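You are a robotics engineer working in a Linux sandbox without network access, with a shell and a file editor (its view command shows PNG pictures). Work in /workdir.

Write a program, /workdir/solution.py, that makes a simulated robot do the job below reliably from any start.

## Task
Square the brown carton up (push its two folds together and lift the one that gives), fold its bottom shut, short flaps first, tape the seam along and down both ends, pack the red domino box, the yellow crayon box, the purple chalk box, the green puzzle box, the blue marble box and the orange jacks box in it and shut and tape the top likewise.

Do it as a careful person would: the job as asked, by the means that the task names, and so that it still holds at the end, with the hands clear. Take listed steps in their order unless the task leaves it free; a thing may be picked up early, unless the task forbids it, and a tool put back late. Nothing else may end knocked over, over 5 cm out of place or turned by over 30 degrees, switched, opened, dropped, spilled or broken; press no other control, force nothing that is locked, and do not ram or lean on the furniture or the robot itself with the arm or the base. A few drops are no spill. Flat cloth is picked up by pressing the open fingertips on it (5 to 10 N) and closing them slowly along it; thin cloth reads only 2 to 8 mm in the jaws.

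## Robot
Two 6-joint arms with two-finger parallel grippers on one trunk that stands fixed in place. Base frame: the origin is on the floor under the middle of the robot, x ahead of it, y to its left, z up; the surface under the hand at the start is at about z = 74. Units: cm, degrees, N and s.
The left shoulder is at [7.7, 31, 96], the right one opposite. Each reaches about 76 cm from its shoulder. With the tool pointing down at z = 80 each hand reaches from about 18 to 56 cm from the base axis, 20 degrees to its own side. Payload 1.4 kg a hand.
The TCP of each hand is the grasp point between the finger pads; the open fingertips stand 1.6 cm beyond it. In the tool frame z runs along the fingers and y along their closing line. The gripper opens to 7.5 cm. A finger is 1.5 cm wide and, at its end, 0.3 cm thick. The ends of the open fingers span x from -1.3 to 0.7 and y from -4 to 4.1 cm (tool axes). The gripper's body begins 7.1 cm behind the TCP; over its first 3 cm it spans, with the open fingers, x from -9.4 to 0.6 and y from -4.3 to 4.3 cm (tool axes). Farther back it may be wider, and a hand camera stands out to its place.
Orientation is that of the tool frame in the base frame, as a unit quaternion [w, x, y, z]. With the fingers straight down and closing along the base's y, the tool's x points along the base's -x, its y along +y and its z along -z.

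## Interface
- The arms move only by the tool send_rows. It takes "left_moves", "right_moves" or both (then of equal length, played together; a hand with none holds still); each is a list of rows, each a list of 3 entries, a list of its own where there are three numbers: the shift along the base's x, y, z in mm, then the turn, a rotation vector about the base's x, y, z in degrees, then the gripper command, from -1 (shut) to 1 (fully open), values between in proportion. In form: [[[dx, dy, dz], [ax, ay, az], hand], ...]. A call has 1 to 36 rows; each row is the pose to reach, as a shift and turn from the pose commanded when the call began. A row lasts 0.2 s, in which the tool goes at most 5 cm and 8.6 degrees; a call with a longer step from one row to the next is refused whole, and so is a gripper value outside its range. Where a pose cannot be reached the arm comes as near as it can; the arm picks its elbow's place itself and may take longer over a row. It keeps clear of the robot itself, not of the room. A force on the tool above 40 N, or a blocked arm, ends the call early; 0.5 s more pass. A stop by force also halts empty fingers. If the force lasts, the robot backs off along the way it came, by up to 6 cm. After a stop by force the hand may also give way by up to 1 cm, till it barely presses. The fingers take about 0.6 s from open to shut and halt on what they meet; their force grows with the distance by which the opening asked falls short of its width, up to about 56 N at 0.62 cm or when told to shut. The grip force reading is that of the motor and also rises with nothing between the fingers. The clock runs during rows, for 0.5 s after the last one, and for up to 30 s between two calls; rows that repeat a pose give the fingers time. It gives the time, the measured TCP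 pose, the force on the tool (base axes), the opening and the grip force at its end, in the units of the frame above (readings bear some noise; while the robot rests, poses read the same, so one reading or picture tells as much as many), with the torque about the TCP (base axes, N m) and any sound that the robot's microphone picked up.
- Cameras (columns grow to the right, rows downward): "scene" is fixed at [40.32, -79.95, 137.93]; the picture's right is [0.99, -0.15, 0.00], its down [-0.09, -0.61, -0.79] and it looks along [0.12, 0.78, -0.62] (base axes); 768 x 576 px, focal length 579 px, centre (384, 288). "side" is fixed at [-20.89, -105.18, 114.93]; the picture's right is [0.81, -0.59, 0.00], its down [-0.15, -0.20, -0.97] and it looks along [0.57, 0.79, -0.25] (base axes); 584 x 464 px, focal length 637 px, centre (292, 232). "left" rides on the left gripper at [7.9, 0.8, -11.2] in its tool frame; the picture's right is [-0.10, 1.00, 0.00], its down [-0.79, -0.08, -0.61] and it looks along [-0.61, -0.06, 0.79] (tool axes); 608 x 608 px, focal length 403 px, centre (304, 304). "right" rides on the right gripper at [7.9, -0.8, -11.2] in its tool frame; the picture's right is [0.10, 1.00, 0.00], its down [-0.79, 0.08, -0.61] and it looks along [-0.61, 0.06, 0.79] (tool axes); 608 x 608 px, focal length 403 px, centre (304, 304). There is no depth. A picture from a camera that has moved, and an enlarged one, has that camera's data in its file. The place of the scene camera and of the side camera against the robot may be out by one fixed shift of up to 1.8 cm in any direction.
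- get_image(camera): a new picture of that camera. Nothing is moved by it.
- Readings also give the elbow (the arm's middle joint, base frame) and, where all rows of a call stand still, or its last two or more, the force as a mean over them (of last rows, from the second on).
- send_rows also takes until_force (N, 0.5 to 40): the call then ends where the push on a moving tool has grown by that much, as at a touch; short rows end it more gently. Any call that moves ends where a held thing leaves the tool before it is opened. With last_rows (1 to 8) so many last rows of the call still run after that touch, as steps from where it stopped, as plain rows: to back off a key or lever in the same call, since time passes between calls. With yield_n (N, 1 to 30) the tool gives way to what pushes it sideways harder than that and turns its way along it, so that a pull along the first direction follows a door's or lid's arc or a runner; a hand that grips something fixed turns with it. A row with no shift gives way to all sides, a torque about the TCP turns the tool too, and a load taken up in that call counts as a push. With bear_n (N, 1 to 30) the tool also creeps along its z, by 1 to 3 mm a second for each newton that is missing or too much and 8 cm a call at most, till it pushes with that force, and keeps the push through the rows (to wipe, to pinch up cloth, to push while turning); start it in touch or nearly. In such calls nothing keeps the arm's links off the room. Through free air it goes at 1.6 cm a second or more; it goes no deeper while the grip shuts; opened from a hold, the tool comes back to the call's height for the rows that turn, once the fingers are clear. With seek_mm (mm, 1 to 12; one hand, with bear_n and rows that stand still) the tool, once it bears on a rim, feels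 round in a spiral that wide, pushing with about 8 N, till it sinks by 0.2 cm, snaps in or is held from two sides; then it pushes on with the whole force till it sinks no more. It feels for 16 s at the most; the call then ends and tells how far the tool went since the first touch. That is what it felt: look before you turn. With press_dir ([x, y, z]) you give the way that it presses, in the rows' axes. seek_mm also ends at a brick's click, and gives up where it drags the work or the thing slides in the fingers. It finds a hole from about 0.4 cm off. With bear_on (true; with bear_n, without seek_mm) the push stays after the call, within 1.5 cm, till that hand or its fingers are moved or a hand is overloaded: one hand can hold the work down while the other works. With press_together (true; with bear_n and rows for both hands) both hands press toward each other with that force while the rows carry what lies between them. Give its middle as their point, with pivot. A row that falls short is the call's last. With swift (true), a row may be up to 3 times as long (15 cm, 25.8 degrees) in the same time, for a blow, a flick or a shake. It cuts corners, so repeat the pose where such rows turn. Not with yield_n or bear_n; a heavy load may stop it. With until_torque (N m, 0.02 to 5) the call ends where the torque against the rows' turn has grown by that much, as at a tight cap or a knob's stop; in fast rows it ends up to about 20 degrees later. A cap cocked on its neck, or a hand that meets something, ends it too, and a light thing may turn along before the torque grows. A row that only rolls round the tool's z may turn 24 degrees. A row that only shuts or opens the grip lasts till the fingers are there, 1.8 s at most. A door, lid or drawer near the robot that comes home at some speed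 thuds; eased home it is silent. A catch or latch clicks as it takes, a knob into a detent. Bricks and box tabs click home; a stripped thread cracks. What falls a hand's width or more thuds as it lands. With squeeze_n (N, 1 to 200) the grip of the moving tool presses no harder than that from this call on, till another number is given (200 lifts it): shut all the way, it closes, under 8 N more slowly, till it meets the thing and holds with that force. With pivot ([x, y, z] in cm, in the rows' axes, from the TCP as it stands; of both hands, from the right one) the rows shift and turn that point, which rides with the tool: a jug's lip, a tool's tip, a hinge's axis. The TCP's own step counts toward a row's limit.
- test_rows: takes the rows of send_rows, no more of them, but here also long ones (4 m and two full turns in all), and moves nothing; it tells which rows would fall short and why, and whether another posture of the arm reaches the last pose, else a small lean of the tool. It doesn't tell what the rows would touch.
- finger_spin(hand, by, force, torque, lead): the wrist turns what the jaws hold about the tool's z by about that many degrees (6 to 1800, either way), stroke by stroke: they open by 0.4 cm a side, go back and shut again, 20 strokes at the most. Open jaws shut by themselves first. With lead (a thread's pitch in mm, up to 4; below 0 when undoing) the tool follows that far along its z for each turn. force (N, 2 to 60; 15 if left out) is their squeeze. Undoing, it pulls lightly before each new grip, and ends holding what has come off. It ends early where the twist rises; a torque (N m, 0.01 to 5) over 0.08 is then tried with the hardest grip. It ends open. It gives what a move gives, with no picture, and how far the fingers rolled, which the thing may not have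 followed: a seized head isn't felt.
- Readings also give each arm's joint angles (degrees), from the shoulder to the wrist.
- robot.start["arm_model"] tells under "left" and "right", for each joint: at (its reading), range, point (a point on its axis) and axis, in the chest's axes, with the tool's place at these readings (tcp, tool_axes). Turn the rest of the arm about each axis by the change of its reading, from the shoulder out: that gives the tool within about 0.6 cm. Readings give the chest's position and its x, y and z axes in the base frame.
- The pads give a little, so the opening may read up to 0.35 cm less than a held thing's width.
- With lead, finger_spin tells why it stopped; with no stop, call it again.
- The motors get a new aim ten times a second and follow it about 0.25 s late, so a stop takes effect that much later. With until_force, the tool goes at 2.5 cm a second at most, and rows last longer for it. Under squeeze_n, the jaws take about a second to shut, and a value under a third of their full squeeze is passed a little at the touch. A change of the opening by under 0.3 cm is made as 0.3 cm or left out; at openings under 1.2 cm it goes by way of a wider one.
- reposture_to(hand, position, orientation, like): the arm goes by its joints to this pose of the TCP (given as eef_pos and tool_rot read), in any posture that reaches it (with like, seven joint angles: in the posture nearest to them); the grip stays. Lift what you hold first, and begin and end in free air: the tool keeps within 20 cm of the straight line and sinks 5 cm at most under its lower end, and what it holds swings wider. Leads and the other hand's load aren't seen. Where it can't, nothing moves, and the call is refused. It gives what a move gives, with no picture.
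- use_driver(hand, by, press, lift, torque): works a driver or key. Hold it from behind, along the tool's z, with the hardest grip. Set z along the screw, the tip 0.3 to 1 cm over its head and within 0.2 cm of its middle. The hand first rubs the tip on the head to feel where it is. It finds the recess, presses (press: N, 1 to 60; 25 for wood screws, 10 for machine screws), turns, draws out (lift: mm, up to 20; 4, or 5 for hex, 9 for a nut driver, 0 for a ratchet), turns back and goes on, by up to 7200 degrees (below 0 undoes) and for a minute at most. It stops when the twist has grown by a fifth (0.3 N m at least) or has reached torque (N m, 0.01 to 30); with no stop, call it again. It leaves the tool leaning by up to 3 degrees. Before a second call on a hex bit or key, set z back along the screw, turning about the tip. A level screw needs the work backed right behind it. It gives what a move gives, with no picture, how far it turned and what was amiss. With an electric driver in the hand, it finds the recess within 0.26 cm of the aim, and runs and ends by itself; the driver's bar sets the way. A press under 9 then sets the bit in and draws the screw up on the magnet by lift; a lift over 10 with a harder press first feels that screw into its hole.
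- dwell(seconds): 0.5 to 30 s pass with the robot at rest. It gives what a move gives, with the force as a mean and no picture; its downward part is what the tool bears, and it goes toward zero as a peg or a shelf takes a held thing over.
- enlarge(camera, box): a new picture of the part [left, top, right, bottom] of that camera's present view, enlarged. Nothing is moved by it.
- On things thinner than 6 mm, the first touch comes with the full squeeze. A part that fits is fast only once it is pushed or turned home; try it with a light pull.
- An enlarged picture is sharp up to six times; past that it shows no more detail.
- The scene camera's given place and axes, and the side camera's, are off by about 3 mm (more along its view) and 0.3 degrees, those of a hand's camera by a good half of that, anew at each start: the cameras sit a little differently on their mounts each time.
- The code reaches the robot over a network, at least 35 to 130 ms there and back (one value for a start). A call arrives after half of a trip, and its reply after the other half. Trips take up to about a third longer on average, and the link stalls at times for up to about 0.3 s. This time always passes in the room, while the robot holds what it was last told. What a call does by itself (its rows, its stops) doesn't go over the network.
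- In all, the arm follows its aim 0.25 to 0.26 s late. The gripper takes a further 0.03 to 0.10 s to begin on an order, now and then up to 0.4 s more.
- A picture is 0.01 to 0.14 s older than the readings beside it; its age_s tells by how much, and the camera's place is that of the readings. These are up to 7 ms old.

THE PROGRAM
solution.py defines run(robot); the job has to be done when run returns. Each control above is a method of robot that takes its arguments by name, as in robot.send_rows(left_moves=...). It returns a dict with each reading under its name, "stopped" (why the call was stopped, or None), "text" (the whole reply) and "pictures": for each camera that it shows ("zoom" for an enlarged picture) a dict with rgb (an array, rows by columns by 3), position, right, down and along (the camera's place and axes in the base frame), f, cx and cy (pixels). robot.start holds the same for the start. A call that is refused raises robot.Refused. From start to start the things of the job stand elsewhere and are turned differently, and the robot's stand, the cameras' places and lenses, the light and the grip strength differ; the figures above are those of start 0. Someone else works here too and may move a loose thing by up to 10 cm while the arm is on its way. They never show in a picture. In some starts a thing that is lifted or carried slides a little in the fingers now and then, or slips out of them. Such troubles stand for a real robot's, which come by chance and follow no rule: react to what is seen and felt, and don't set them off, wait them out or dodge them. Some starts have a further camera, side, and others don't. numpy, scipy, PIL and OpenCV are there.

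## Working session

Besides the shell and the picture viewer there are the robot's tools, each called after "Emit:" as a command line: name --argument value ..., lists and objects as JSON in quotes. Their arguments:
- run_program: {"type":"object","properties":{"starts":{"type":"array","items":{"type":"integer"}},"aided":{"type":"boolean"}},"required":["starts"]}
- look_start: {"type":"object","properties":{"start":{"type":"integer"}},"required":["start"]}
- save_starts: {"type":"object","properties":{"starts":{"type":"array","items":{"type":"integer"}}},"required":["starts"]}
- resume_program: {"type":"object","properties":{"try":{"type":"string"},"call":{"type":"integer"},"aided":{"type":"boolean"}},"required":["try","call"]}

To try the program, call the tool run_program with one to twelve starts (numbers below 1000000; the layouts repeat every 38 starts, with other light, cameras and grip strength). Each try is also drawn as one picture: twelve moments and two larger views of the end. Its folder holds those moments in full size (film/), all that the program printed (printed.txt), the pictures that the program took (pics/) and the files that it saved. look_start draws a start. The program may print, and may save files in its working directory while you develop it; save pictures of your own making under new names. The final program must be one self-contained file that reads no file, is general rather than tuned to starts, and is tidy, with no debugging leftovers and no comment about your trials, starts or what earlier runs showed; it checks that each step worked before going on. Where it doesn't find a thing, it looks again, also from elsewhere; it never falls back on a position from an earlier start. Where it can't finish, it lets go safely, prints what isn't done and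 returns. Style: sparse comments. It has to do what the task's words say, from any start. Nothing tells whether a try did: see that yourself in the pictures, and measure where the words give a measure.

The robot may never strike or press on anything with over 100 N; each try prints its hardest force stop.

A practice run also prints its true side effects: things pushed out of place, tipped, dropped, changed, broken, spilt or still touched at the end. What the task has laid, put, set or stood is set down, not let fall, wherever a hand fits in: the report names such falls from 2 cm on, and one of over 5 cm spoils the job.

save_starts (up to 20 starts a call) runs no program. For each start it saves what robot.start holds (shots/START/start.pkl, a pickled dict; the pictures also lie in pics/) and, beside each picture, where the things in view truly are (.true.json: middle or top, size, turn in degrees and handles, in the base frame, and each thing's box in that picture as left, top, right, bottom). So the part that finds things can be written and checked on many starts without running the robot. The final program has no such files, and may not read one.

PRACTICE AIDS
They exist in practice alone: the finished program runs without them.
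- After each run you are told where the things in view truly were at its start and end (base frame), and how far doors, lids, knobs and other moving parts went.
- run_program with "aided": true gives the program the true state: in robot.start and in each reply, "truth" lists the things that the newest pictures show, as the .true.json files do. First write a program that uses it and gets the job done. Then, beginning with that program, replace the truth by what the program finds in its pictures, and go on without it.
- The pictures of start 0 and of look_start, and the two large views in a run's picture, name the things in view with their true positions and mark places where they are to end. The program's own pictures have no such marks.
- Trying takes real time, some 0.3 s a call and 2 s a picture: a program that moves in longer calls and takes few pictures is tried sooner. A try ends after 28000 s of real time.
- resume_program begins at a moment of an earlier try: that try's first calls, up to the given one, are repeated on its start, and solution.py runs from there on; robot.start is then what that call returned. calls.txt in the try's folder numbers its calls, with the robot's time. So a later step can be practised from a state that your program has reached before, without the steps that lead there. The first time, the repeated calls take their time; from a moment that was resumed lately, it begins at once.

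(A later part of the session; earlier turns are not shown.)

```bash
cd /workdir && cat src2/a_kin.py src2/b_see.py src2/c_things.py
```

```text
import re
from contextlib import suppress
from functools import lru_cache
from itertools import product

import cv2
import numpy as np
from scipy import ndimage
from scipy.optimize import least_squares
from scipy.signal import fftconvolve
from scipy.spatial.transform import Rotation

# ---------------------------------------------------------------- geometry

X, Y, Z = np.eye(3)
TABLE, TABLE_SIZE = 74.0, np.array([70.0, 120.0])
HANDS = ("left", "right")
OTHER = {"left": "right", "right": "left"}
DOWN = np.diag([-1.0, 1.0, -1.0])
Q_LOW = np.array([-148.0, -88, 2, -88, 2, -118])
Q_HIGH = np.array([173.0, 118, 167, 88, 178, 118])
UPPER, FORE, FORE_BEND, WRIST = 26.4, 25.224, 13.76, 7.4
TCP_FROM_WRIST = np.array([4.4, 0, 16.63])
STIFFNESS = np.array([80.0, 80, 80, 10, 10, 10])  # N m/rad
STICTION = np.array([0.3, 1.2, 0.7, 0.9, 1.1, 1.0])  # degrees
FINGERTIP = np.array([0, 0, 1.6])


class Failure(Exception):
    pass


class Moved(Failure):
    pass


class Missed(Failure):
    pass


def expect(condition, complaint):
    if not condition:
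        raise Failure(complaint)


def vec(*a):
    return np.array(a, float)


def unit(v):
    return np.asarray(v, float) / (np.linalg.norm(v) + 1e-12)


def sind(a):
    return np.sin(np.radians(a))


def cosd(a):
    return np.cos(np.radians(a))


def atand(y, x):
    return np.degrees(np.arctan2(y, x))


def wrap(a, period=360.0):
    return (a + period / 2) % period - period / 2


def rot(axis, deg):
    return cv2.Rodrigues(unit(axis) * np.radians(deg))[0]


def from_rotvec(deg):
    return cv2.Rodrigues(np.radians(np.asarray(deg, float)))[0]


def to_rotvec(R):
    return np.degrees(Rotation.from_matrix(R).as_rotvec())


def pose(p=(0, 0, 0), R=np.eye(3)):
    T = np.eye(4)
    T[:3, :3], T[:3, 3] = R, p
    return T


def inv(T):
    return pose(-T[:3, :3].T @ T[:3, 3], T[:3, :3].T)


def apply(T, pts):
    return np.asarray(pts, float) @ T[:3, :3].T + T[:3, 3]


def shifted(T, d):
    return pose(T[:3, 3] + d, T[:3, :3])


def turned(T, R, about):
    return pose(about + R @ (T[:3, 3] - about), R @ T[:3, :3])


def blend(A, B, t):
    turn = to_rotvec(B[:3, :3] @ A[:3, :3].T)
    return pose(A[:3, 3] + t * (B[:3, 3] - A[:3, 3]), from_rotvec(turn * t) @ A[:3, :3])


def gap(A, B):
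    return np.linalg.norm(A[:3, 3] - B[:3, 3]), np.linalg.norm(to_rotvec(B[:3, :3] @ A[:3, :3].T))


def aim(z, x):
    """Tool axes with the fingers along z and the camera's side as near to x as can be."""
    z = unit(z)
    y = unit(np.cross(z, x))
    return np.column_stack([np.cross(y, z), y, z])


def placed(x, y, yaw, z=TABLE):
    return pose((x, y, z), rot(Z, yaw))


def yaw_of(T):
    return atand(T[1, 0], T[0, 0])


def nudged(T, x):
    """The pose after a shift (cm) and a turn (degrees) in its own axes."""
    return T @ pose(x[:3], from_rotvec(x[3:6]))


def leaning(toward, deg):
    """The direction that points down, tilted by deg toward a level direction."""
    return -Z * cosd(deg) + np.asarray(toward, float) * sind(deg)


def reaching(p, R, point=FINGERTIP):
    """The pose with the axes R that puts a point of the tool at p."""
    return pose(np.asarray(p, float) - R @ point, R)


class Linkage:
    """An arm's kinematics, with the errors of its joints' zeros and of its place."""

    def __init__(self, hand):
        self.side = 1.0 if hand == "left" else -1.0
        self.offset, self.shift = np.zeros(6), np.zeros(3)

    @property
    def base(self):
        return vec(6, 30 * self.side, 96) + self.shift

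    def chain(self, q):
        """Shoulder, elbow, wrist pitch joint, wrist centre and the tool's pose."""
        s, q = self.side, q + self.offset
        yaw = rot(Z, -s * q[0])
        shoulder = self.base + 2 * yaw[:, 0]
        elbow = shoulder + UPPER * yaw @ vec(sind(q[1]), 0, cosd(q[1]))
        a = q[1] + q[2] - FORE_BEND
        pitch = elbow + FORE * yaw @ vec(sind(a), 0, cosd(a))
        Rp = yaw @ rot(Y, q[1] + q[2] + q[3] - 180)
        wrist = pitch - WRIST * Rp[:, 2]
        R = Rp @ rot(X, s * (q[4] - 90)) @ rot(Z, s * q[5]) @ DOWN
        return shoulder, elbow, pitch, wrist, pose(wrist + R @ TCP_FROM_WRIST, R)

    def fk(self, q):
        return self.chain(q)[4]

    def ik(self, T):
        """Joint angles, and their margin in degrees to the nearest limit (negative: out of reach)."""
        s = self.side
        w = T[:3, 3] - T[:3, :3] @ TCP_FROM_WRIST - self.base
        yaw = atand(w[1], w[0])
        M = rot(Z, -yaw) @ T[:3, :3] @ DOWN
        roll = -np.degrees(np.arcsin(np.clip(M[1, 2], -1, 1)))
        pitch, spin = atand(M[0, 2], M[2, 2]), atand(M[1, 0], M[1, 1])
        r, h = np.hypot(w[0], w[1]) - 2 + WRIST * sind(pitch), w[2] + WRIST * cosd(pitch)
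        d = np.hypot(r, h)
        bend = np.degrees(np.arccos(np.clip((d * d - UPPER ** 2 - FORE ** 2) / (2 * UPPER * FORE), -1, 1)))
        q2 = atand(r, h) - atand(FORE * sind(bend), UPPER + FORE * cosd(bend))
        q3 = bend + FORE_BEND
        q = vec(-s * yaw, q2, q3, pitch + 180 - q2 - q3, 90 + s * roll, s * spin) - self.offset
        return q, min((q - Q_LOW).min(), (Q_HIGH - q).min(), 6 * (UPPER + FORE - 0.4 - d))

    def margin(self, *poses):
        return min(self.ik(T)[1] for T in poses)

    def give(self, q, force, point):
        """The degrees by which the joints give while they exert this force at a point of the tool."""
        s = self.side
        shoulder, elbow, pitch, wrist, T = self.chain(q)
        across = rot(Z, -s * q[0])[:, 1]
        axes = [-s * Z, across, across, across, s * np.cross(across, unit(pitch - wrist)), -s * T[:3, 2]]
        places = [self.base, shoulder, elbow, pitch, wrist, wrist]
        torque = np.einsum("ij,ij->i", axes, np.cross(apply(T, point) - places, force)) / 100
        return np.degrees(torque / STIFFNESS)

    def eased(self, T, point=FINGERTIP, margin=3.0):
        """The pose, spun and pitched about a point of the tool by as little as its reach asks for."""
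        p, spin = apply(T, point), self.ik(T)[0][5]
        excess = np.clip(spin - np.clip(spin, Q_LOW[5] + margin + 1, Q_HIGH[5] - margin - 1), -14, 14)
        T = turned(T, rot(T[:3, 2], self.side * excess), p)
        across = np.cross(Z, apply(T, -TCP_FROM_WRIST) - self.base)
        best = None
        for deg in sorted(np.arange(-30, 61.0), key=abs):
            U = turned(T, rot(across, -deg), p)
            m = self.margin(U)
            if m >= margin:
                return U
            if best is None or m > best[0] + 0.2:
                best = m, U
        return best[1]


# ---------------------------------------------------------------- models and pictures

# hue and its half range in degrees, least and most saturation
COLOURS = {"card": (37, 10, 0.25, 0.57), "table": (201, 14, 0.12, 0.38), "red": (1, 11, 0.38, 1.1),
           "yellow": (51, 9, 0.54, 1.1), "purple": (264, 24, 0.3, 1.1), "green": (133, 28, 0.3, 1.1),
           "blue": (217, 12, 0.45, 1.1), "orange": (24, 8, 0.47, 1.1), "tape": (33, 8, 0.52, 1.1),
           "brown": (35, 10, 0.27, 1.1), "white": (0, 999, -1, 0.13), "grey": (0, 999, -1, 0.33)}
SHADED_CARD = (53, 16, 0.14, 0.4, 0.48)
CELLS = np.stack(np.meshgrid(np.arange(10, 95, 0.5), np.arange(-95, 75, 0.5), [TABLE], indexing="ij"), -1)[:, :, 0]


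class Prism:
    """An upright convex prism in the frame T."""

    def __init__(self, outline, low, high, colour, T=np.eye(4)):
        flat, n = np.asarray(outline, float), len(outline)
        side = np.roll(flat, -1, 0) - flat
        normals = np.vstack([np.column_stack([side[:, 1], -side[:, 0], np.zeros(n)]), -Z, Z])
        self.normals = normals / np.linalg.norm(normals, axis=1, keepdims=True) @ T[:3, :3].T
        self.corners = apply(T, np.vstack([np.column_stack([flat, np.full(n, z)]) for z in (low, high)]))
        self.limits = (self.corners @ self.normals.T).max(0)
        self.colour = colour
        self.edges = [e for i in range(n) for e in
                      ((i, (i + 1) % n, i, n), (n + i, n + (i + 1) % n, i, n + 1), (i, n + i, i, (i - 1) % n))]

    def outside(self, pts):
        return (pts @ self.normals.T - self.limits).max(-1)

    def hides(self, pts, eye):
        room, rate = self.limits - 0.02 - pts @ self.normals.T, (eye - pts) @ self.normals.T
        t = room / np.where(np.abs(rate) < 1e-9, 1e-9, rate)
        return np.where(rate < 0, t, 0).max(1, initial=0) < np.where(rate >= 0, t, 1).min(1, initial=1)


def block(xs, ys, zs, colour, T=np.eye(4)):
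    (a, b), (c, d) = sorted(xs), sorted(ys)
    return Prism([(a, c), (b, c), (b, d), (a, d)], *sorted(zs), colour, T)


def disc(centre, radius, zs, colour, T):
    return Prism([(centre[0] + radius * cosd(a), centre[1] + radius * sind(a)) for a in range(0, 360, 15)],
                 *zs, colour, T)


class Shape:
    """A thing made of prisms, with points strewn along its edges."""

    def __init__(self, parts, spacing):
        self.parts, rows, colours = parts, [], []
        for part in parts:
            for i, j, f, g in part.edges:
                a, b = part.corners[i], part.corners[j]
                n = int(np.linalg.norm(b - a) / spacing + 0.5)
                rows += [(a + (b - a) * (k + 0.5) / n, unit(b - a), part.normals[f], part.normals[g])
                         for k in range(n)]
                colours += [part.colour] * n
        rows = np.array(rows)
        p, n1, n2 = rows[:, 0], rows[:, 2], rows[:, 3]
        buried = [np.min([part.outside(p + 0.07 * d) for part in parts], 0) < 0 for d in (n1 - n2, n2 - n1)]
        keep = ~(buried[0] | buried[1])
        self.rows, self.colours = rows[keep], np.array(colours)[keep]
        self.corners = np.vstack([part.corners for part in parts])

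    def hides(self, pts, eye):
        return np.any([part.hides(pts, eye) for part in self.parts], 0)

    def seen_from(self, eye):
        """The edge points in sight, the way across each edge, whether it is on the outline, and its colour."""
        p, along, n1, n2 = self.rows.transpose(1, 0, 2)
        a, b = ((eye - p) * n1).sum(1) > 0, ((eye - p) * n2).sum(1) > 0
        across = np.cross(along, eye - p)
        across /= np.linalg.norm(across, axis=1, keepdims=True) + 1e-9
        across *= np.sign((across * (n1 + n2)).sum(1))[:, None]
        keep = np.where((n1 * n2).sum(1) > 0.9, a ^ b, a | b)
        keep[keep] = ~self.hides(p[keep], eye)
        p, along, across = p[keep], along[keep], across[keep]
        return p, along, across, ~self.hides(p + 0.12 * across, eye), self.colours[keep]

    def clearance(self, pts):
        return np.min([part.outside(pts) for part in self.parts], 0)


class View:
    """A picture, the pose of its camera, and which of its pixels show nothing of the robot."""

    def __init__(self, picture, T):
        self.T, self.f, self.centre = T, picture["f"], vec(picture["cx"], picture["cy"])
        self.rgb = cv2.GaussianBlur(np.asarray(picture["rgb"], np.float32) / 255, (0, 0), 0.7)
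        self.free = np.ones(self.rgb.shape[:2], np.float32)

    def cast(self):
        """The gains that give the table its own colour."""
        pixels = self.project(CELLS[30:120:3, 70:250:3])
        rgb = self.sample(self.rgb, pixels)[self.sample(self.free, pixels) > 0.99] + 0.01
        tint = np.log(rgb / rgb[:, 1:2])[(rgb[:, 2] > rgb[:, 0]) & (rgb[:, 1] > np.maximum(rgb[:, 0], 0.25))]
        if len(tint) < 100:
            return None
        middle = np.median(tint, 0)
        for radius in (0.15, 0.08, 0.05):
            off = np.linalg.norm(tint - middle, axis=1)
            middle = tint[off <= max(radius, np.percentile(off, 20))].mean(0)
        return np.exp(vec(-0.2, 0, 0.08) - middle)

    def develop(self, gains):
        self.rgb = np.clip(self.rgb * np.asarray(gains, np.float32), 0, 1)
        self.lab, self.hsv = (cv2.cvtColor(self.rgb, code) for code in (cv2.COLOR_RGB2Lab, cv2.COLOR_RGB2HSV))
        self.maps = {}

    def shrink(self):
        """Forgets all of the picture but where it shows the table."""
        self.maps = {"table": self.likeness("table")}
        self.rgb = self.lab = self.hsv = None

    def project(self, pts, T=None):
        d = apply(inv(self.T if T is None else T), pts)
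        return self.centre + self.f * d[..., :2] / np.maximum(d[..., 2:], 0.5)

    def on_level(self, pixels, z):
        d = (np.asarray(pixels, float) - self.centre) / self.f
        d = np.concatenate([d, np.ones(d.shape[:-1] + (1,))], -1) @ self.T[:3, :3].T
        return self.T[:3, 3] + d * (z - self.T[2, 3]) / np.minimum(d[..., 2:], -1e-3)

    def cover(self, pts, radius):
        """Marks what a convex body hides: the hull of balls about these points."""
        pts = pts[apply(inv(self.T), pts)[:, 2] > 1.0]
        if len(pts):
            ring = radius * np.array([(cosd(a), sind(a), 0) for a in range(0, 360, 45)]) @ self.T[:3, :3].T
            pixels = self.project(pts[:, None] + ring).reshape(-1, 2)
            cv2.fillConvexPoly(self.free, cv2.convexHull(np.clip(pixels, -2e4, 2e4).astype(np.int32)), 0)

    def likeness(self, colour):
        if colour not in self.maps:
            h, s, v = cv2.split(self.hsv)

            def within(hue, spread, low, high, brightest=2.0):
                return np.minimum.reduce([(spread - np.abs(wrap(h - hue))) / 5, (s - low) / 0.08, (high - s) / 0.08,
                                          (v - 0.08) / 0.06, (brightest - v) / 0.08])

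            like = (0.22 - v) / 0.08 if colour == "black" else within(*COLOURS[colour])
            if colour == "card":
                like = np.maximum(like, within(*SHADED_CARD))
            self.maps[colour] = np.clip(like + 0.5, 0, 1).astype(np.float32)
        return self.maps[colour]

    def sample(self, image, pixels):
        uv = np.clip(pixels - 0.5, -9, 9999).astype(np.float32).reshape(-1, pixels.shape[-2], 2)
        out = np.concatenate([cv2.remap(image, part, None, cv2.INTER_LINEAR)
                              for part in np.array_split(uv, len(uv) // 30000 + 1)])
        return out.reshape(pixels.shape[:-1] + image.shape[2:])

    def agreement(self, shape, T, shifts, blur):
        """For each shift of the shape: how well its edges, taken that coarsely, match, and what share shows."""
        p, _, across, outline, colours = shape.seen_from(apply(inv(T), self.T[:3, 3]))
        inner, outer = (self.project(apply(T, p + s * blur * across) + shifts[:, None]) for s in (-1, 1))
        free = self.sample(self.free, inner) * self.sample(self.free, outer)
        step = ((self.sample(self.lab, inner) - self.sample(self.lab, outer)) ** 2).sum(-1)
        score = 0.6 * (step / (step + 50) - 0.5)
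        for colour in set(colours[outline]):
            k, like = outline & (colours == colour), self.likeness(colour)
            within = self.sample(like, inner[:, k])
            score[:, k] += within * (1 - self.sample(like, outer[:, k])) + 0.5 * within - 0.6
        return (score * free).sum(1) / len(p), free.mean(1)

    def edges(self, shape, T, reach):
        """Pairs the shape's edge points with the picture's edges, up to reach (cm) away from them."""
        p, along, across, outline, colours = shape.seen_from(apply(inv(T), self.T[:3, 3]))
        at = self.project(apply(T, p))
        way = self.project(apply(T, p + 0.1 * along)) - at
        way /= np.linalg.norm(way, axis=1, keepdims=True) + 1e-9
        normal = way[:, ::-1] * (1, -1)
        normal *= np.sign(((self.project(apply(T, p + 0.1 * across)) - at) * normal).sum(1))[:, None]
        span = np.maximum(2.0, reach * self.f / np.linalg.norm(apply(T, p) - self.T[:3, 3], axis=1))[:, None]
        half = int(min(span.max(), 40)) + 2
        t = np.arange(-half, half + 1.0)
        line = at[:, None] + t[:, None] * normal[:, None]
        profile = sum(self.sample(self.lab, line + k * way[:, None]) for k in (-2, 0, 2)) / 3
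        slope = np.linalg.norm(np.gradient(profile, axis=1), axis=2)
        peak = (slope > np.roll(slope, 1, 1)) & (slope >= np.roll(slope, -1, 1)) & (np.abs(t) <= span)
        merit = np.where(peak, slope / (slope + 3) * np.exp(-1.5 * (t / span) ** 2), 0)
        for colour in set(colours[outline]):
            k = outline & (colours == colour)
            own = self.sample(self.likeness(colour), line[k]) * profile[k, :, 0]
            merit[k] *= np.where(np.roll(own, 2, 1) > np.roll(own, -2, 1) + 1, 1, 0.25)
        i, k = np.arange(len(p)), np.clip(merit.argmax(1), 1, 2 * half - 1)
        a, b, c = slope[i, k - 1], slope[i, k], slope[i, k + 1]
        found = at + (t[k] + np.clip((a - c) / (2 * (a - 2 * b + c) - 1e-9), -0.5, 0.5))[:, None] * normal
        clear = (self.sample(self.free, at) > 0.99) & (self.sample(self.free, found) > 0.99)
        good = clear & (merit[i, k] > 0) & (b > 1.0)
        return p[good], found[good], normal[good], int(clear.sum())


def robust_fit(residuals, x, scale, prior=None):
    """Gauss-Newton steps that give little heed to far outliers."""
    for _ in range(4):
        r = residuals(x)
        J = np.column_stack([(residuals(x + d) - r) / 1e-3 for d in 1e-3 * np.eye(len(x))])
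        w = 1 / (1 + (r / scale) ** 2) ** 2
        H, g = J.T @ (J * w[:, None]) + 1e-3 * np.eye(len(x)), J.T @ (w * r)
        if prior is not None:
            H, g = H + np.diag(prior ** -2.0), g + x * prior ** -2.0
        x = x - np.linalg.solve(H, g)
    return x, H


def slid(T, x):
    """The pose after a slide over the table: along x, along y, and a turn about its own origin."""
    return pose(T[:3, 3] + (x[0], x[1], 0), rot(Z, x[2]) @ T[:3, :3])


def floated(T, x):
    return shifted(slid(T, x), x[3] * Z)


class Sighting:
    """A pose of a shape, with the number of its edge points in sight, the share that fits and its doubt in cm."""

    def __init__(self, views, shape, T, reaches=(0.8, 0.5, 0.3, 0.2), move=slid, doubt=(3.0, 3.0, 30.0)):
        x = np.zeros(len(doubt))
        for reach in reaches:
            pairs = [(v, *v.edges(shape, move(T, x), reach)) for v in views]
            scales = [np.linalg.norm(v.T[:3, 3] - T[:3, 3]) / v.f for v in views]

            def misses(x):
                U = move(T, x)
                return np.concatenate([((v.project(apply(U, p)) - at) * n).sum(1) * scale
                                       for (v, p, at, n, _), scale in zip(pairs, scales)])

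            x, H = robust_fit(misses, x, reach / 2, np.array(doubt) * 8)
        self.shape, self.T, self.count = shape, move(T, x), sum(pair[4] for pair in pairs)
        self.share = (np.abs(misses(x)) < 0.2).sum() / max(self.count, 1)
        self.doubt = 0.4 * np.sqrt(np.diag(np.linalg.inv(H[:3, :3]))[:2].sum())
        scores = np.array([v.agreement(shape, self.T, np.zeros((1, 3)), 0.35) for v in views])[..., 0]
        self.score, self.shown = scores[:, 0].sum() / max(scores[:, 1].sum(), 0.3), scores[:, 1].max()
        self.merit, self.evidence = self.score + self.share, self.count * (self.share + self.score / 2 - 0.3)
        found = sum(len(v.edges(shape, self.T, 0.35)[0]) for v in views) / max(self.count, 1)
        self.fair = self.count >= 40 and self.doubt < 0.3 and found + self.score > 0.5
        self.sure = self.fair and self.share > 0.55 and self.score > 0.25


def locate(views, shape, guess, reach, turn):
    """Looks for the shape on the table, up to reach (cm) and turn (degrees) from the guess."""
    radius = np.linalg.norm(shape.corners[:, :2], axis=1).max()
    step, poses = float(np.clip(reach / 3, 0.5, min(2.0, radius / 4))), [guess]
    while True:
        pace = np.degrees(1.3 * step / radius)
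        grid = step * np.arange(-int(reach / step + 0.5), int(reach / step + 0.5) + 1)
        shifts = np.array([(x, y, 0) for x in grid for y in grid])
        ranked = []
        for T in poses:
            for yaw in pace * np.arange(-int(turn / pace + 0.5), int(turn / pace + 0.5) + 1):
                U = slid(T, (0, 0, yaw))
                score = sum(v.agreement(shape, U, shifts, 0.8 * step)[0] for v in views)
                ranked.append((score.max(), shifted(U, shifts[score.argmax()])))
        ranked.sort(key=lambda r: -r[0])
        poses = []
        for score, T in ranked:
            apart = all(gap(T, U)[0] > 1.5 * step or gap(T, U)[1] > 2.5 * pace for U in poses)
            if apart and len(poses) < 3 and score >= ranked[0][0] - 0.3 * abs(ranked[0][0]):
                poses.append(T)
        if step <= 0.7:
            return max((Sighting(views, shape, T) for T in poses), key=lambda s: s.merit)
        step, reach, turn = step / 2, step, pace


def from_above(view, colour, height=0.0):
    """For each cell of a level over the table: whether the view shows it, and how much it is of the colour."""
    pixels = view.project(CELLS + height * Z)
    free = view.sample(view.free, pixels)
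    return free, free * view.sample(view.likeness(colour), pixels)


def spots(view, colour, height, size, count):
    """Where patches of a colour, about that many cm across, lie at a height over the table."""
    heat = ndimage.gaussian_filter(from_above(view, colour, height)[1], 0.7 * size)
    peaks = np.argwhere((heat == ndimage.maximum_filter(heat, int(2 * size))) & (heat > 0.15))
    return [CELLS[i, j] for i, j in sorted(peaks, key=lambda p: -heat[p[0], p[1]])[:count]]


class Tabletop:
    """The table's top: the rectangle along whose rim the views show the table's colour end."""

    def __init__(self, views):
        seen, blue = np.sum([from_above(v, "table") for v in views], 0)
        vote, best = (2 * blue - seen) / np.maximum(seen, 1), (0, None)
        around = np.stack(np.meshgrid(*[np.arange(-73, 73.1, 0.5)] * 2, [0], indexing="ij"), -1)[:, :, 0]
        for yaw in range(-90, 90):
            off = (np.abs(around @ rot(Z, yaw))[..., :2] - TABLE_SIZE / 2).max(-1)
            score = fftconvolve(vote, -off * np.exp(-off ** 2 / 2), "same")
            middle = CELLS[np.unravel_index(score.argmax(), score.shape)]
            best = max(best, (score.max(), pose(middle, rot(Z, yaw))), key=lambda b: b[0])
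        expect(best[0] > 300, "the table is not to be seen")
        self.outline = block(*np.outer(TABLE_SIZE, (-0.5, 0.5)), (-1e3, 1e3), "table", best[1])

    def inset(self, pts):
        """How far inside the table's edge the outermost of the points lies."""
        return -self.outline.outside(np.asarray(pts, float)).max()


# ---------------------------------------------------------------- the things

LONG, WIDE, BOARD, FLAP, HINGE = 11.0, 7.5, 0.35, 7.62, 4.57


def panels(wall, bottom, top, frame):
    """The carton's boards. In the frame, at its middle, x runs along the long walls and y to its top."""
    lean, parts = WIDE * vec(cosd(wall), 0, sind(wall)), []
    folds = [-LONG * X - lean, LONG * X - lean, LONG * X + lean, -LONG * X + lean]
    for i in range(4):
        a, b = folds[i], folds[(i + 1) % 4]
        half, hinge = np.linalg.norm(b - a) / 2, HINGE - BOARD * (i % 2)
        T = frame @ pose((a + b) / 2, np.column_stack([unit(b - a), Y, np.cross(unit(b - a), Y)]))
        parts.append(block((-half, half), (-hinge, hinge), (-BOARD, 0), "card", T))
        for end, angle in ((-1, bottom[i]), (1, top[i])):
            if angle is not None:
                F = T @ pose((0, end * hinge, -BOARD / 2), rot(X, end * angle))
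                parts.append(block((0.25 - half, half - 0.25), (0, end * FLAP), (-BOARD / 2, BOARD / 2), "card", F))
    return parts


OPEN, SHUT = (0, 0, 0, 0), (90, 90, 90, 90)


@lru_cache(maxsize=None)
def carton(roll, wall=90, bottom=OPEN, top=OPEN):
    """The carton on the table, rolled about its length: 0 on a long wall, -90 bottom up, 90 upright."""
    frame = pose(R=rot(X, roll))
    low = min(part.corners[:, 2].min() for part in panels(wall, bottom, top, frame))
    shape = Shape(panels(wall, bottom, top, shifted(frame, -low * Z)), 1.0)
    shape.middle, shape.roll, shape.wall, shape.flaps, shape.limp = -low, roll, wall, (0, 0, 0), max(bottom) < 45
    return shape


TOYS = {"red": (10, 4.8, 3.4), "yellow": (9.2, 5.2, 2.2), "purple": (8.5, 4.5, 2.6),
        "green": (7.5, 5.5, 3.6), "blue": (7, 5, 3.6), "orange": (6.2, 4.4, 3.0)}


@lru_cache(maxsize=None)
def toy(colour, size):
    shape = Shape([block((-size[0] / 2, size[0] / 2), (-size[1] / 2, size[1] / 2), (0, size[2]), colour)], 0.6)
    shape.size = size
    return shape


def toy_sides(colour):
    """The toy lying flat, on its side and on its end."""
    a, b, c = TOYS[colour]
    return [toy(colour, size) for size in ((a, b, c), (a, c, b), (b, c, a))]


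ROLLER, HANDLE = vec(10.9, -6.1, 3.2), vec(-8.6, -3.0, 2.3)


def gun_parts(T, tape="tape", roller="black"):
    return [disc((0, 0), 5.4, (0.8, 5.6), tape, T), disc(ROLLER, 1.2, (0.8, 5.6), roller, T),
            disc((0, 0), 3.65, (5.5, 5.65), "red", T), block((-18.8, -5.8), (-4.1, -1.9), (1.7, 4.1), "red", T)]


def gun_plate(T):
    return [Prism([(-7.4, -4.2), (10.9, -6.5), (11.5, -5.9), (3.3, 1.3), (-7.4, 1.1)], 0, 0.4, "grey", T),
            disc((0, 0), 3.65, (0.7, 0.9), "red", T)]


@lru_cache(maxsize=None)
def tape_gun(roll=0, pitch=0):
    """The tape gun on the table, rolled about its handle; at 0 it lies on its plate."""
    frame = pose(R=rot(Y, -pitch) @ rot(X, roll))
    low = min(part.corners[:, 2].min() for part in gun_parts(frame)[:3]) if roll else 0
    frame = shifted(frame, -apply(frame, 3.2 * Z) * (1, 1, 0) - low * Z)
    shape = Shape(gun_parts(frame, "brown", "brown") + gun_plate(frame) if roll else gun_parts(frame), 0.7)
    shape.frame, shape.roll = frame, roll
    return shape


GUN, FALLEN_GUNS = tape_gun(), [tape_gun(-90, 22.4), tape_gun(-90, 31), tape_gun(90, 6), tape_gun(180, 4)]
SIGN = Shape([block((0, 0.4), (-21.1, 21.1), (0, 30.1), "white", pose(R=rot(Y, 30)))], 1.5)
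```

```bash
cd /workdir && find runs -name '*.ck' -printf '%s\n' | awk '{s+=$1} END {print s/1e9, "GB in", NR, "checkpoints"}'; for d in runs/0* runs/10* runs/11* runs/12* runs/130_* runs/131_* runs/132_* runs/133_*; do find "$d" -maxdepth 1 -name '*.ck' -delete; done; df -h . | tail -1; du -sh runs
```

```text
52.2845 GB in 1476 checkpoints
/dev/vda        252G   40G   42G  49% /
38G	runs
```

```bash
cd /workdir && cat src2/d_bot.py src2/e_cal.py
```

```text
# ---------------------------------------------------------------- motion

FINGER = np.array([(0.7, 0, 1.6), (-1.3, 0, 1.6), (0.7, 0.3, 1.6), (-1.3, 0.3, 1.6), (0.7, 0, -0.5), (-3.2, 0, -0.5),
                   (-1, 1.0, -0.5), (0.7, 0, -3), (-5.6, 0, -3), (-1.5, 2.0, -3), (0.7, 0, -6.5), (-8.8, 0, -6.5),
                   (-0.5, 3.3, -6.5), (-4, 3.5, -6.5)])
PALM = np.array([(x, y, z) for x in (-9.4, -4.4, 0.6) for y in (-4.5, 0, 4.5) for z in (-7.1, -11)])
LENS, SIGHT = vec(7.9, 0, -11.2), unit(vec(-0.61, 0, 0.79))
FINGER_EDGES = [(0, 4), (4, 7), (7, 10), (1, 5), (5, 8), (8, 11), (2, 6), (3, 6), (6, 9), (9, 12), (9, 13), (13, 11)]
MOST_LEAD = 9.9
TRUNK_FRONT, TRUNK_TOP = 18.0, 87.0
TRUNK = np.array(list(product((-8, TRUNK_FRONT), (-40, 40), (80, TRUNK_TOP))))


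@lru_cache(maxsize=None)
def outline(opening):
    """Points strewn over the hand, in the tool's frame."""
    finger = np.vstack([np.linspace(FINGER[i], FINGER[j], 4) for i, j in FINGER_EDGES]) + (0, opening / 2, 0)
    camera = LENS + 1.6 * np.vstack([np.eye(3), -np.eye(3)])
    neck = [(-4.4 + 3.8 * cosd(a), 3.8 * sind(a), z) for a in range(0, 360, 45) for z in (-14, -18)]
    return np.vstack([finger, finger * (1, -1, 1), PALM, camera, np.linspace(LENS, (1, 0, -12), 4), neck])


class Arm(Linkage):
    """What one arm is meant to do, and the command that makes its soft joints do it."""

    def __init__(self, hand):
        super().__init__(hand)
        self.name, self.nominal, self.mount = hand, Linkage(hand), np.zeros(6)
        self.goal = self.sent = self.turning = None
        self.adrift = False
        self.opening, self.push, self.way, self.trim = 7.5, np.zeros(3), np.zeros(6), np.zeros(6)
        self.lag = np.array([-STICTION, STICTION])
        self.carry()

    def carry(self, shape=None, grip=np.eye(4), weight=0.0, tip=FINGERTIP):
        """What the hand holds, the tool's pose in that thing's frame, its weight and the tool's point that counts."""
        self.load = apply(inv(grip), shape.rows[::3, 0]) if shape else np.zeros((0, 3))
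        self.grip, self.weight, self.tip = grip, weight, tip

    def strength(self, T, push):
        """The share of this push that the arm can give before it counts as blocked."""
        q = self.ik(T)[0]
        return min(1.0, MOST_LEAD / (gap(self.fk(q + self.give(q, push, self.tip)), self.fk(q))[0] + 1e-6))

    def command(self, T, push):
        q, push = self.ik(T)[0], push * self.strength(T, push)
        moved = np.abs(q - self.turning) > 0.15
        self.way = np.where(moved, np.sign(q - self.turning), self.way)
        self.turning = np.where(moved, q, self.turning)
        lead = self.give(q, push, self.tip)
        if self.weight:
            lead += self.give(q, Z * self.weight, apply(inv(self.grip), 2.5 * Z))
        q = np.clip(q + lead + self.trim + np.where(self.way > 0, self.lag[1], self.lag[0]), Q_LOW, Q_HIGH)
        q[2] = max(q[2], FORE_BEND + 6)
        return self.nominal.fk(q)

    def learn(self, before, now):
        """Notes by how much each joint has stopped short of its command, after a move through free air."""
        short = np.clip(self.nominal.ik(self.sent)[0] - now, -2.5, 2.5)
        for side, sign in enumerate((-1, 1)):
            telling = (self.way == sign) & ((now - before) * sign > 2)
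            self.lag[side] += 0.35 * telling * (short - self.lag[side])

    def pieces(self, q, opening):
        """The arm as convex pieces, each of points and a radius."""
        shoulder, elbow, pitch, wrist, T = self.chain(q)
        fingers = [(apply(T, (FINGER + (0, opening / 2, 0)) * (1, s, 1)), 0.0) for s in (-1, 1)]
        links = ((apply(T, (-4.4, 0, -12)), wrist, 3.8, 2), (wrist, pitch, 4.6, 3), (pitch, elbow, 3.8, 6),
                 (elbow, shoulder, 4.3, 6), (apply(T, LENS), apply(T, (1, 0, -13)), 1.6, 3))
        return fingers + [(apply(T, PALM), 0.0)] + [(np.linspace(a, b, n), r) for a, b, r, n in links]

    def from_trunk(self, q):
        balls = self.balls(q)
        balls = balls[np.linalg.norm(balls[:, :3] - self.base, axis=1) > 12]
        off = balls[:, [0, 2]] - (TRUNK_FRONT, TRUNK_TOP)
        return (np.linalg.norm(off.clip(0), axis=1) + off.max(1).clip(None, 0) - balls[:, 3] / 2).min()

    def balls(self, q, opening=None):
        pieces = self.pieces(q, self.opening if opening is None else opening) + [(apply(self.fk(q), self.load), 0.0)]
        return np.vstack([np.column_stack([pts, np.full(len(pts), r)]) for pts, r in pieces])


def distance(balls, others):
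    return (np.linalg.norm(balls[:, None, :3] - others[:, :3], axis=2) - balls[:, 3:] - others[:, 3]).min()


class Bot:
    """Moves the hands through poses given in the base frame, and takes pictures."""

    def __init__(self, robot):
        self.robot, self.last, self.heard = robot, robot.start, ""
        self.arm = {h: Arm(h) for h in HANDS}
        self.scene, self.scene_error = robot.start["pictures"]["scene"], np.zeros(6)
        self.obstacles, self.gains, self.table = {}, {}, None
        for h, arm in self.arm.items():
            arm.opening, arm.turning = self.width(h), self.joints(h)
            arm.sent, arm.goal = self.reported(h), self.read(h)

    def reported(self, hand):
        w, x, y, z = self.last[hand + "_tool_rot"]
        return pose(self.last[hand + "_eef_pos"], Rotation.from_quat([x, y, z, w]).as_matrix())

    def joints(self, hand):
        return self.arm[hand].nominal.ik(self.reported(hand))[0]

    def read(self, hand):
        return self.arm[hand].fk(self.joints(hand))

    def goal(self, hand):
        return self.arm[hand].goal

    def width(self, hand):
        return float(self.last[hand + "_gripper_width"])

    def tip(self, hand):
        return apply(self.read(hand), self.arm[hand].tip)

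    def miss(self, hand):
        return self.tip(hand) - apply(self.goal(hand), self.arm[hand].tip)

    def idle(self, hands=HANDS):
        return [h for h in hands if not np.any(self.arm[h].push)]

    def cramped(self, hand, T):
        """Whether this command takes the arm close to the trunk or to the other arm."""
        return self.room(hand, self.arm[hand].nominal.ik(T)[0], but=("table", *self.obstacles)) < 1.5

    def send(self, rows, opening=None, **options):
        """Sends commands as they are, splitting long steps. Returns the reason if they were cut short."""
        rows = {h: [self.arm[h].sent] + r for h, r in rows.items()}
        fine = {h: [] for h in rows}
        for i in range(1, len(next(iter(rows.values())))):
            steps = np.array([gap(r[i - 1], r[i]) for r in rows.values()]) / (4.9, 8.4)
            n = max(1, int(np.ceil(steps.max())))
            for h, r in rows.items():
                fine[h] += [blend(r[i - 1], r[i], (k + 1) / n) for k in range(n)]
        count, grips = len(next(iter(fine.values()))), {}
        for h in fine:
            arm = self.arm[h]
            old, arm.opening = arm.opening, (opening or {}).get(h, arm.opening)
            grips[h] = np.clip(2 * np.linspace(old, arm.opening, count + 1)[1:] / 7.5 - 1, -1, 1)
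        for first in range(0, count, 36):
            moves = {}
            for h, r in fine.items():
                arm = self.arm[h]
                moves[h + "_moves"] = [[(10 * (T[:3, 3] - arm.sent[:3, 3])).tolist(),
                                        to_rotvec(T[:3, :3] @ arm.sent[:3, :3].T).tolist(), float(grip)]
                                       for T, grip in zip(r[first:first + 36], grips[h][first:])]
            try:
                if any(self.cramped(h, T) for h, r in fine.items() for T in r[first:first + 36][::-2]):
                    verdict = self.robot.test_rows(**moves)["text"]
                    expect("fall short" not in verdict, verdict)
                self.last = self.robot.send_rows(**moves, **options)
            except self.robot.Refused as refusal:
                raise Failure(f"a move was refused: {refusal}")
            for h, r in fine.items():
                self.arm[h].sent = r[first:first + 36][-1]
            self.heard += "".join(line for line in self.last["text"].splitlines() if line.startswith("heard"))
            why = self.last["stopped"] or "; ".join(str(v) for k, v in self.last.items() if "out of reach" in k)
            if why and not self.resume(why, min(36, count - first)):
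                halted, meant = HANDS if self.last["stopped"] else list(fine), {h: self.arm[h].sent for h in HANDS}
                for h in halted:
                    lag = 0 if self.last["stopped"] else np.where(self.arm[h].way > 0, *self.arm[h].lag[::-1])
                    self.arm[h].sent, self.arm[h].adrift = self.arm[h].nominal.fk(self.joints(h) + lag), True
                # a pinched flap that turns on its crease is reported as lost, though the jaws still have it
                lost = re.search(r"row (\d+) \((\w+) hand\).*left the tool", why)
                if lost and not self.arm[lost[2]].weight and self.width(lost[2]) > 0.1:
                    done = min(first + int(lost[1]), count - 1)
                    return self.send({h: fine.get(h, [meant[h]] * count)[done:] for h in HANDS}, **options)
                for h in halted:
                    self.arm[h].goal, self.arm[h].push, self.arm[h].trim = self.read(h), np.zeros(3), np.zeros(6)
                return why
        return None

    def resume(self, why, rows):
        """A soft wrist that ends a call under a light load passes for blocked; then the commands are given anew."""
        blocked = re.search(rf"row {rows} \((\w+) hand\): the arm was blocked", why)
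        arm = blocked and self.arm[blocked[1]]
        if not arm or not (arm.weight or np.any(arm.push)) or np.linalg.norm(self.miss(arm.name)) > 4.5:
            return False
        for hand in (OTHER[arm.name], arm.name):
            self.anchor(hand)
        return not any(arm.adrift for arm in self.arm.values())

    def anchor(self, hand):
        """After the robot has changed a command by itself: sets it to the one that is on record here."""
        arm = self.arm[hand]
        arm.adrift, (x, y, z, w) = True, Rotation.from_matrix(arm.sent[:3, :3]).as_quat()
        with suppress(self.robot.Refused):
            self.last = self.robot.reposture_to(hand=hand, position=arm.sent[:3, 3].tolist(), orientation=[w, x, y, z],
                                                like=self.last[hand + "_joint angles"])
            arm.adrift = bool(self.last["stopped"])

    def press_together(self, force, rows):
        """For a moment, presses the shut hands toward each other harder than commands alone can."""
        still = [[[0, 0, 0], [0, 0, 0], -1]] * rows
        self.last = self.robot.send_rows(left_moves=still, right_moves=still, bear_n=force, press_together=True)
        for hand in HANDS:
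            self.anchor(hand)

    def play(self, poses, push=None, **options):
        """One row for each pose; a hand's push changes evenly to the new one on the way."""
        poses = {**{h: [self.goal(h)] for h in push or {}}, **poses}
        count, rows = max(len(p) for p in poses.values()), {}
        for h, path in poses.items():
            arm = self.arm[h]
            old, new = arm.push, np.asarray((push or {}).get(h, arm.push), float)
            rows[h] = [arm.command(path[min(i, len(path) - 1)], old + (new - old) * (i + 1) / count)
                       for i in range(count)]
            arm.goal, arm.push = path[-1], new
        why = self.send(rows, **options)
        if why:
            raise Failure(why)

    def move(self, step=2.5, turn=6.0, rows=1, **ways):
        """Straight lines through each hand's waypoints; the hands pass their waypoints together."""
        options = {k: ways.pop(k) for k in list(ways) if k not in HANDS}
        ways = {h: [self.goal(h)] + (w if isinstance(w, list) else [w]) for h, w in ways.items()}
        poses = {h: [] for h in ways}
        for i in range(1, max(len(w) for w in ways.values())):
            ends = {h: (w[min(i - 1, len(w) - 1)], w[min(i, len(w) - 1)]) for h, w in ways.items()}
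            n = max(max(gap(*e)[0] / step, gap(*e)[1] / turn) for e in ends.values())
            n = max(rows, int(np.ceil(n - 1e-6)))
            for h, e in ends.items():
                poses[h] += [self.arm[h].eased(blend(*e, (k + 1) / n), self.arm[h].tip) for k in range(n)]
        if not options and self.idle(poses) == list(poses):
            poses = {h: path + path[-1:] * 2 for h, path in poses.items()}
        self.play(poses, **options)

    def press(self, rows=4, **forces):
        self.play({h: [self.goal(h)] * rows for h in forces}, forces)

    def settle(self, *hands, within=0.2, tries=3):
        """In free air: trims the commands until the tips are where they are meant to be."""
        for _ in range(tries):
            off = [h for h in hands if np.linalg.norm(self.miss(h)) > within]
            if not off:
                break
            for h in off:
                arm = self.arm[h]
                error = arm.ik(arm.goal)[0] - self.joints(h)
                error[np.abs(error) < 0.2 * STICTION + 0.05] = 0
                reverse = error * arm.way < 0
                arm.trim = np.clip(arm.trim + np.where(reverse, 0.3, 0.9) * error, -2.5, 2.5)
                arm.way = np.where(error != 0, np.sign(error), arm.way)
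            self.play({h: [self.goal(h)] * 2 for h in off})

    def creep(self, hand, path):
        """In free air, pose by pose: what the joints fall short by at each is added to the next command."""
        arm = self.arm[hand]
        for T in path:
            self.move(**{hand: T}, step=1.4, turn=3.5)
            if np.linalg.norm(self.miss(hand)) < 2.5:
                arm.trim = np.clip(arm.trim + 0.75 * (arm.ik(arm.goal)[0] - self.joints(hand)), -3, 3)

    def back_off(self, hand):
        """Takes the hand away from what it is close to."""
        arm = self.arm[hand]
        for way in (3.2 * Z - 2.5 * arm.goal[:3, 2], 5 * Z, 5 * Z + 2 * X, 4 * Z + 4 * X):
            arm.goal = self.read(hand)
            if self.room(hand, self.joints(hand)) > 2:
                return
            with suppress(Failure):
                return self.move(**{hand: shifted(arm.goal, way)}, step=1.2)

    def jaws(self, rows=4, squeeze=None, **widths):
        """Sets the openings, in cm."""
        for h, w in widths.items():
            self.arm[h].opening = w
        options = {} if squeeze is None else {"squeeze_n": squeeze}
        if widths:
            self.send({h: [self.arm[h].sent] * rows for h in widths}, **options)

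    def shut(self, *hands):
        """Shuts hands that are meant to be empty."""
        for rows in (2, 4):
            self.jaws(**{h: 0 for h in hands}, rows=rows)
            caught = {h: min(self.width(h) + 3, 7.5) for h in hands if self.width(h) > 1.0}
            if not caught:
                return
        self.jaws(**caught)
        raise Failure("the fingers are not free")

    def room(self, hand, q, opening=None, but=()):
        """How far the arm, at these joint angles, keeps from all else, and its load from the table's edge."""
        arm, other = self.arm[hand], self.arm[OTHER[hand]]
        balls = arm.balls(q, opening)
        gaps = [distance(balls, other.balls(other.ik(other.goal)[0])) - 4.5, arm.from_trunk(q)]
        gaps += [(shape.clearance(apply(inv(T), balls[:, :3])) - balls[:, 3]).min()
                 for name, (shape, T) in self.obstacles.items() if name not in but]
        if "table" not in but:
            gaps.append((balls[:, 2] - balls[:, 3]).min() - TABLE - 3)
            if arm.weight:
                gaps.append(self.table.inset([(arm.fk(q) @ inv(arm.grip))[:3, 3]]) - 3)
        return min(gaps)

    def route(self, hand, stations, step):
        arm, path = self.arm[hand], [stations[0]]
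        for a, b in zip(stations, stations[1:]):
            probe = [arm.fk(a + (b - a) * t) for t in np.linspace(0, 1, 5)]
            n = 4 * max(max(gap(A, B)[0] / step, gap(A, B)[1] / (2 * step)) for A, B in zip(probe, probe[1:]))
            path += list(np.linspace(a, b, int(np.ceil(n)) + 1)[1:])
        return path

    def travel(self, hand, goal, step=3.5):
        """Goes by the joints, over or round whatever is in the way."""
        arm = self.arm[hand]
        ends = [self.goal(hand), arm.eased(goal, arm.tip)]
        if arm.margin(ends[1]) < -1:
            raise Failure(f"the {hand} hand cannot reach {goal[:3, 3].round()}")
        qs = [arm.ik(T)[0] for T in ends]
        tight = [min(self.room(hand, q), 2.5) - 0.3 for q in qs]

        def aside(T, up, back, out=0):
            U = shifted(T, up * Z + back * unit((arm.base - T[:3, 3]) * (1, 1, 0)) + out * arm.side * Y)
            return arm.ik(arm.eased(U, arm.tip))[0]

        def slack(path, floor):
            least = np.inf
            for i, q in enumerate(path):
                wanted = min(2.5, tight[0] + 0.5 * i, tight[1] + 0.5 * (len(path) - 1 - i))
                least = min(least, self.room(hand, q) - wanted)
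                if least < floor:
                    break
            return least

        detours = [(0, 0), (5, 0), (10, 0), (16, 2), (3, 9), (11, 10), (20, 10), (8, 18), (3, 2, 16)]
        best = (-np.inf, None)
        for first, second in sorted(((a, b) for a in detours for b in detours), key=lambda p: sum(p[0] + p[1])):
            vias = [aside(T, *d) for T, d in zip(ends, (first, second)) if any(d)]
            if all((q > Q_LOW).all() and (q < Q_HIGH).all() for q in vias):
                path = self.route(hand, [qs[0], *vias, qs[1]], step)
                best = max(best, (slack(path, best[0]), path), key=lambda b: b[0])
                if best[0] >= 0:
                    break
        if best[0] < -2:
            raise Failure(f"the {hand} hand finds no free way to {goal[:3, 3].round()}")
        if arm.adrift:
            self.anchor(hand)
        arm.trim = np.zeros(6)
        self.play({hand: [arm.fk(q) for q in best[1][1:]] + [ends[1]] * 3})
        if not arm.weight and not arm.adrift:
            arm.learn(best[1][max(-5, -len(best[1]))], self.joints(hand))

    def veil(self, hand, q, points):
        """The share of the points that the arm, at these joint angles, hides from the scene camera."""
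        balls, eye = self.arm[hand].balls(q), np.asarray(self.scene["position"])
        rays = (points - eye) / np.linalg.norm(points - eye, axis=1, keepdims=True)
        off = np.linalg.norm(np.cross(balls[:, None, :3] - eye, rays), axis=2)
        return (off < 1.25 * balls[:, 3:] + 2.5).any(0).mean()

    def rests(self, hand):
        """Joint angles at which the hand is up and out of the way."""
        arm = self.arm[hand]
        turns = [rot(Z, arm.side * azimuth) for azimuth in range(-30, 76, 15)]
        poses = [pose(arm.base + R @ vec(r, 0, 6), R @ aim(leaning(X, 10), -X)) for R in turns for r in (19, 28)]
        return [q for q, _ in map(arm.ik, poses) if self.room(hand, q) > 5]

    def stand_back(self, points, hands=HANDS):
        """Takes the hands up and out of the scene camera's way to the points."""
        for h in self.idle(hands):
            arm = self.arm[h]
            now = arm.ik(arm.goal)[0]
            choices = [now] * int(self.room(h, now) > 3) + self.rests(h)
            if choices:
                q = min(choices, key=lambda q: self.veil(h, q, points) + 0.002 * gap(arm.fk(q), arm.goal)[0])
                if q is not now:
                    self.travel(h, arm.fk(q))

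    def make_way(self, hand, *poses):
        """Takes the other arm back if it is near the hand's way through these poses."""
        arm, other = self.arm[hand], self.arm[OTHER[hand]]
        stations = [arm.ik(arm.eased(T, arm.tip))[0] for T in (arm.goal, *poses)]
        way = np.vstack([arm.balls(a + t * (b - a)) for a, b in zip(stations, stations[1:]) for t in (0.5, 0.75, 1)])
        if self.idle([other.name]) and distance(way, other.balls(other.ik(other.goal)[0])) < 7.5:
            rest = max(self.rests(other.name), default=None,
                       key=lambda q: min(12, distance(way, other.balls(q))) - 0.02 * gap(other.fk(q), other.goal)[0])
            if rest is not None:
                self.travel(other.name, other.fk(rest))

    def picture(self, camera, around=None, radius=0.0):
        """A new picture; of the scene camera, enlarged about a point."""
        if camera in HANDS:
            self.last = self.robot.dwell(seconds=0.5)
        if around is None or camera != "scene":
            return self.robot.get_image(camera=camera)["pictures"][camera]
        whole = View(self.scene, camera_pose(self.scene))
        height, width = whole.free.shape
        half = np.array([4 / 3, 1]) * whole.f * radius / np.linalg.norm(around - whole.T[:3, 3])
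        half *= min(1.0, width / 2 / half[0], height / 2 / half[1])
        middle = np.clip(whole.project(around), half, (width, height) - half)
        box = [int(c) for c in (*(middle - half), *(middle + half))]
        return self.robot.enlarge(camera=camera, box=box)["pictures"]["zoom"]

    def lens(self, view):
        """The true pose of a view's camera, as far as the errors of the robot are known."""
        if view.camera not in HANDS:
            return nudged(view.given, self.scene_error)
        arm = self.arm[view.camera]
        return nudged(arm.fk(view.joints) @ inv(arm.nominal.fk(view.joints)) @ view.given, arm.mount)

    def view(self, camera, around=None, radius=0.0, picture=None):
        picture = picture or self.picture(camera, around, radius)
        view = View(picture, camera_pose(picture))
        view.camera, view.given = camera, view.T
        view.joints = self.joints(camera) if camera in HANDS else None
        view.T = self.lens(view)
        for h, arm in self.arm.items():
            pieces = arm.pieces(self.joints(h), self.width(h))
            for pts, radius in pieces[:3] if h == camera else pieces:
                view.cover(pts, 1.25 * radius + (0.6 if h == camera else 1.2))
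        if self.gains.get(camera) is None:
            self.gains[camera] = view.cast()
        view.develop(np.ones(3) if self.gains[camera] is None else self.gains[camera])
        return view


def camera_pose(picture):
    left, _, right = np.linalg.svd(np.column_stack([picture[k] for k in ("right", "down", "along")]).astype(float))
    return pose(picture["position"], left @ right)


def watching(target, eye, side):
    """The tool's pose with its camera at the eye and the target in the free upper half of the picture."""
    sight = rot(Y, 14) @ SIGHT
    return reaching(eye, aim(np.asarray(target) - eye, side) @ aim(sight, X).T, LENS)


# ---------------------------------------------------------------- calibration

FLAT = carton(0, wall=2)
ARM_DOUBT = vec(0.6, 0.6, 0.6, 2.5, 2.5, 2.5, 0.9, 0.9, 0.9, 0.15, 0.15, 0.15, 0.2, 0.2, 0.2)
SCENE_DOUBT = vec(1.0, 1.0, 1.0, 0.3, 0.3, 0.3)


def difference(A, B):
    D = inv(A) @ B
    return np.concatenate([D[:3, 3], to_rotvec(D[:3, :3])])


def resect(view, shape, T, swing):
    """Fits the view's camera to a thing at T. Returns the fit's covariance, or None if the thing isn't there."""
    sight = T[:3, 3] - view.T[:3, 3]
    steps = int(max(4.5, np.radians(swing) * np.linalg.norm(sight)) / 0.75)
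    grid = 0.75 * np.arange(-steps, steps + 1)
    shifts = (grid[:, None, None] * view.T[:3, 0] + grid[:, None] * view.T[:3, 1]).reshape(-1, 3)
    rolls = np.arange(-(swing // 2), swing // 2 + 1) * 2.0
    scores = np.array([view.agreement(shape, turned(T, rot(sight, r), T[:3, 3]), shifts, 0.8)[0] for r in rolls])
    i, k = np.unravel_index(scores.argmax(), scores.shape)
    R = from_rotvec(np.degrees(np.cross(unit(sight), unit(sight + shifts[k])))) @ rot(sight, rolls[i])
    start, x = pose(view.T[:3, 3], R.T @ view.T[:3, :3]), np.zeros(6)
    scale = np.linalg.norm(sight) / view.f
    for reach in (1.2, 0.8, 0.5, 0.3, 0.2, 0.15):
        view.T = nudged(start, x)
        p, at, normal, count = view.edges(shape, T, reach)

        def misses(x):
            return ((view.project(apply(T, p), nudged(start, x)) - at) * normal).sum(1) * scale

        x, H = robust_fit(misses, x, reach / 2.5, vec(5, 5, 5, 30, 30, 30))
    view.T = nudged(start, x)
    good = (np.abs(misses(x)) < 0.1).sum()
    return 0.15 ** 2 * np.linalg.inv(H) if good > max(45, 0.5 * count) else None


def viewpoints(bot, hand, target, count):
    """Poses from which the hand sees the target, with joint angles as unlike as can be."""
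    arm, random, found = bot.arm[hand], np.random.default_rng(0), []
    for tried in range(7500):
        farther = max(0, tried - 1500) / 300 * unit((arm.base - target) * (1, 1, 0))
        eye = target + farther + random.uniform((-28, -28, 24), (14, 28, 44))
        T = watching(target, eye, random.normal(size=3))
        q, margin = arm.ik(T)
        if margin > 10 and abs(q[4] - 90) < 60 and arm.balls(q)[:, 2].min() > TABLE + 12 and T[0, 3] < 58:
            if arm.chain(q)[3][0] > 20 and bot.room(hand, q) > (6 if tried < 1500 else 3.5):
                found.append(q)
        if len(found) >= (90 if tried < 1500 else 30):
            break
    if len(found) < count:
        raise Failure(f"the {hand} hand cannot get a look at the carton")
    found = np.array(found)
    chosen = [found[found[:, 5].argmin()]]
    while len(chosen) < count:
        apart = np.linalg.norm((found[:, None] - chosen) * (1.5, 1, 1, 1, 1, 0.6), axis=2).min(1)
        chosen.append(found[apart.argmax()])
    return [arm.fk(q) for q in sorted(chosen, key=lambda q: q[5])]


def adjust(bot, fits, T):
    """Finds the errors of arms and cameras from views fitted to a thing at T; gives its pose and the views' misfits."""
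    slack = {True: vec(0.1, 0.1, 0.1, 0.16, 0.16, 0.16), False: vec(0.05, 0.05, 0.05, 0.02, 0.02, 0.02)}
    weights = [np.linalg.inv(np.linalg.cholesky(cov + np.diag(slack[v.camera in HANDS] ** 2))) for v, cov in fits]
    doubt = np.concatenate([(5, 5, 10), SCENE_DOUBT, ARM_DOUBT, ARM_DOUBT])

    def misfits(x):
        bot.scene_error = x[3:9]
        for arm, part in zip(bot.arm.values(), x[9:].reshape(2, -1)):
            arm.offset, arm.shift, arm.mount = np.split(part, (6, 9))
        moved = T @ inv(slid(T, x))
        return np.array([w @ difference(v.T, moved @ bot.lens(v)) for (v, _), w in zip(fits, weights)])

    x = least_squares(lambda x: np.concatenate([misfits(x).ravel(), x / doubt]), 0 * doubt, x_scale=doubt,
                      loss="soft_l1", f_scale=2.0, max_nfev=25).x
    return slid(T, x), np.linalg.norm(misfits(x), axis=1)
```

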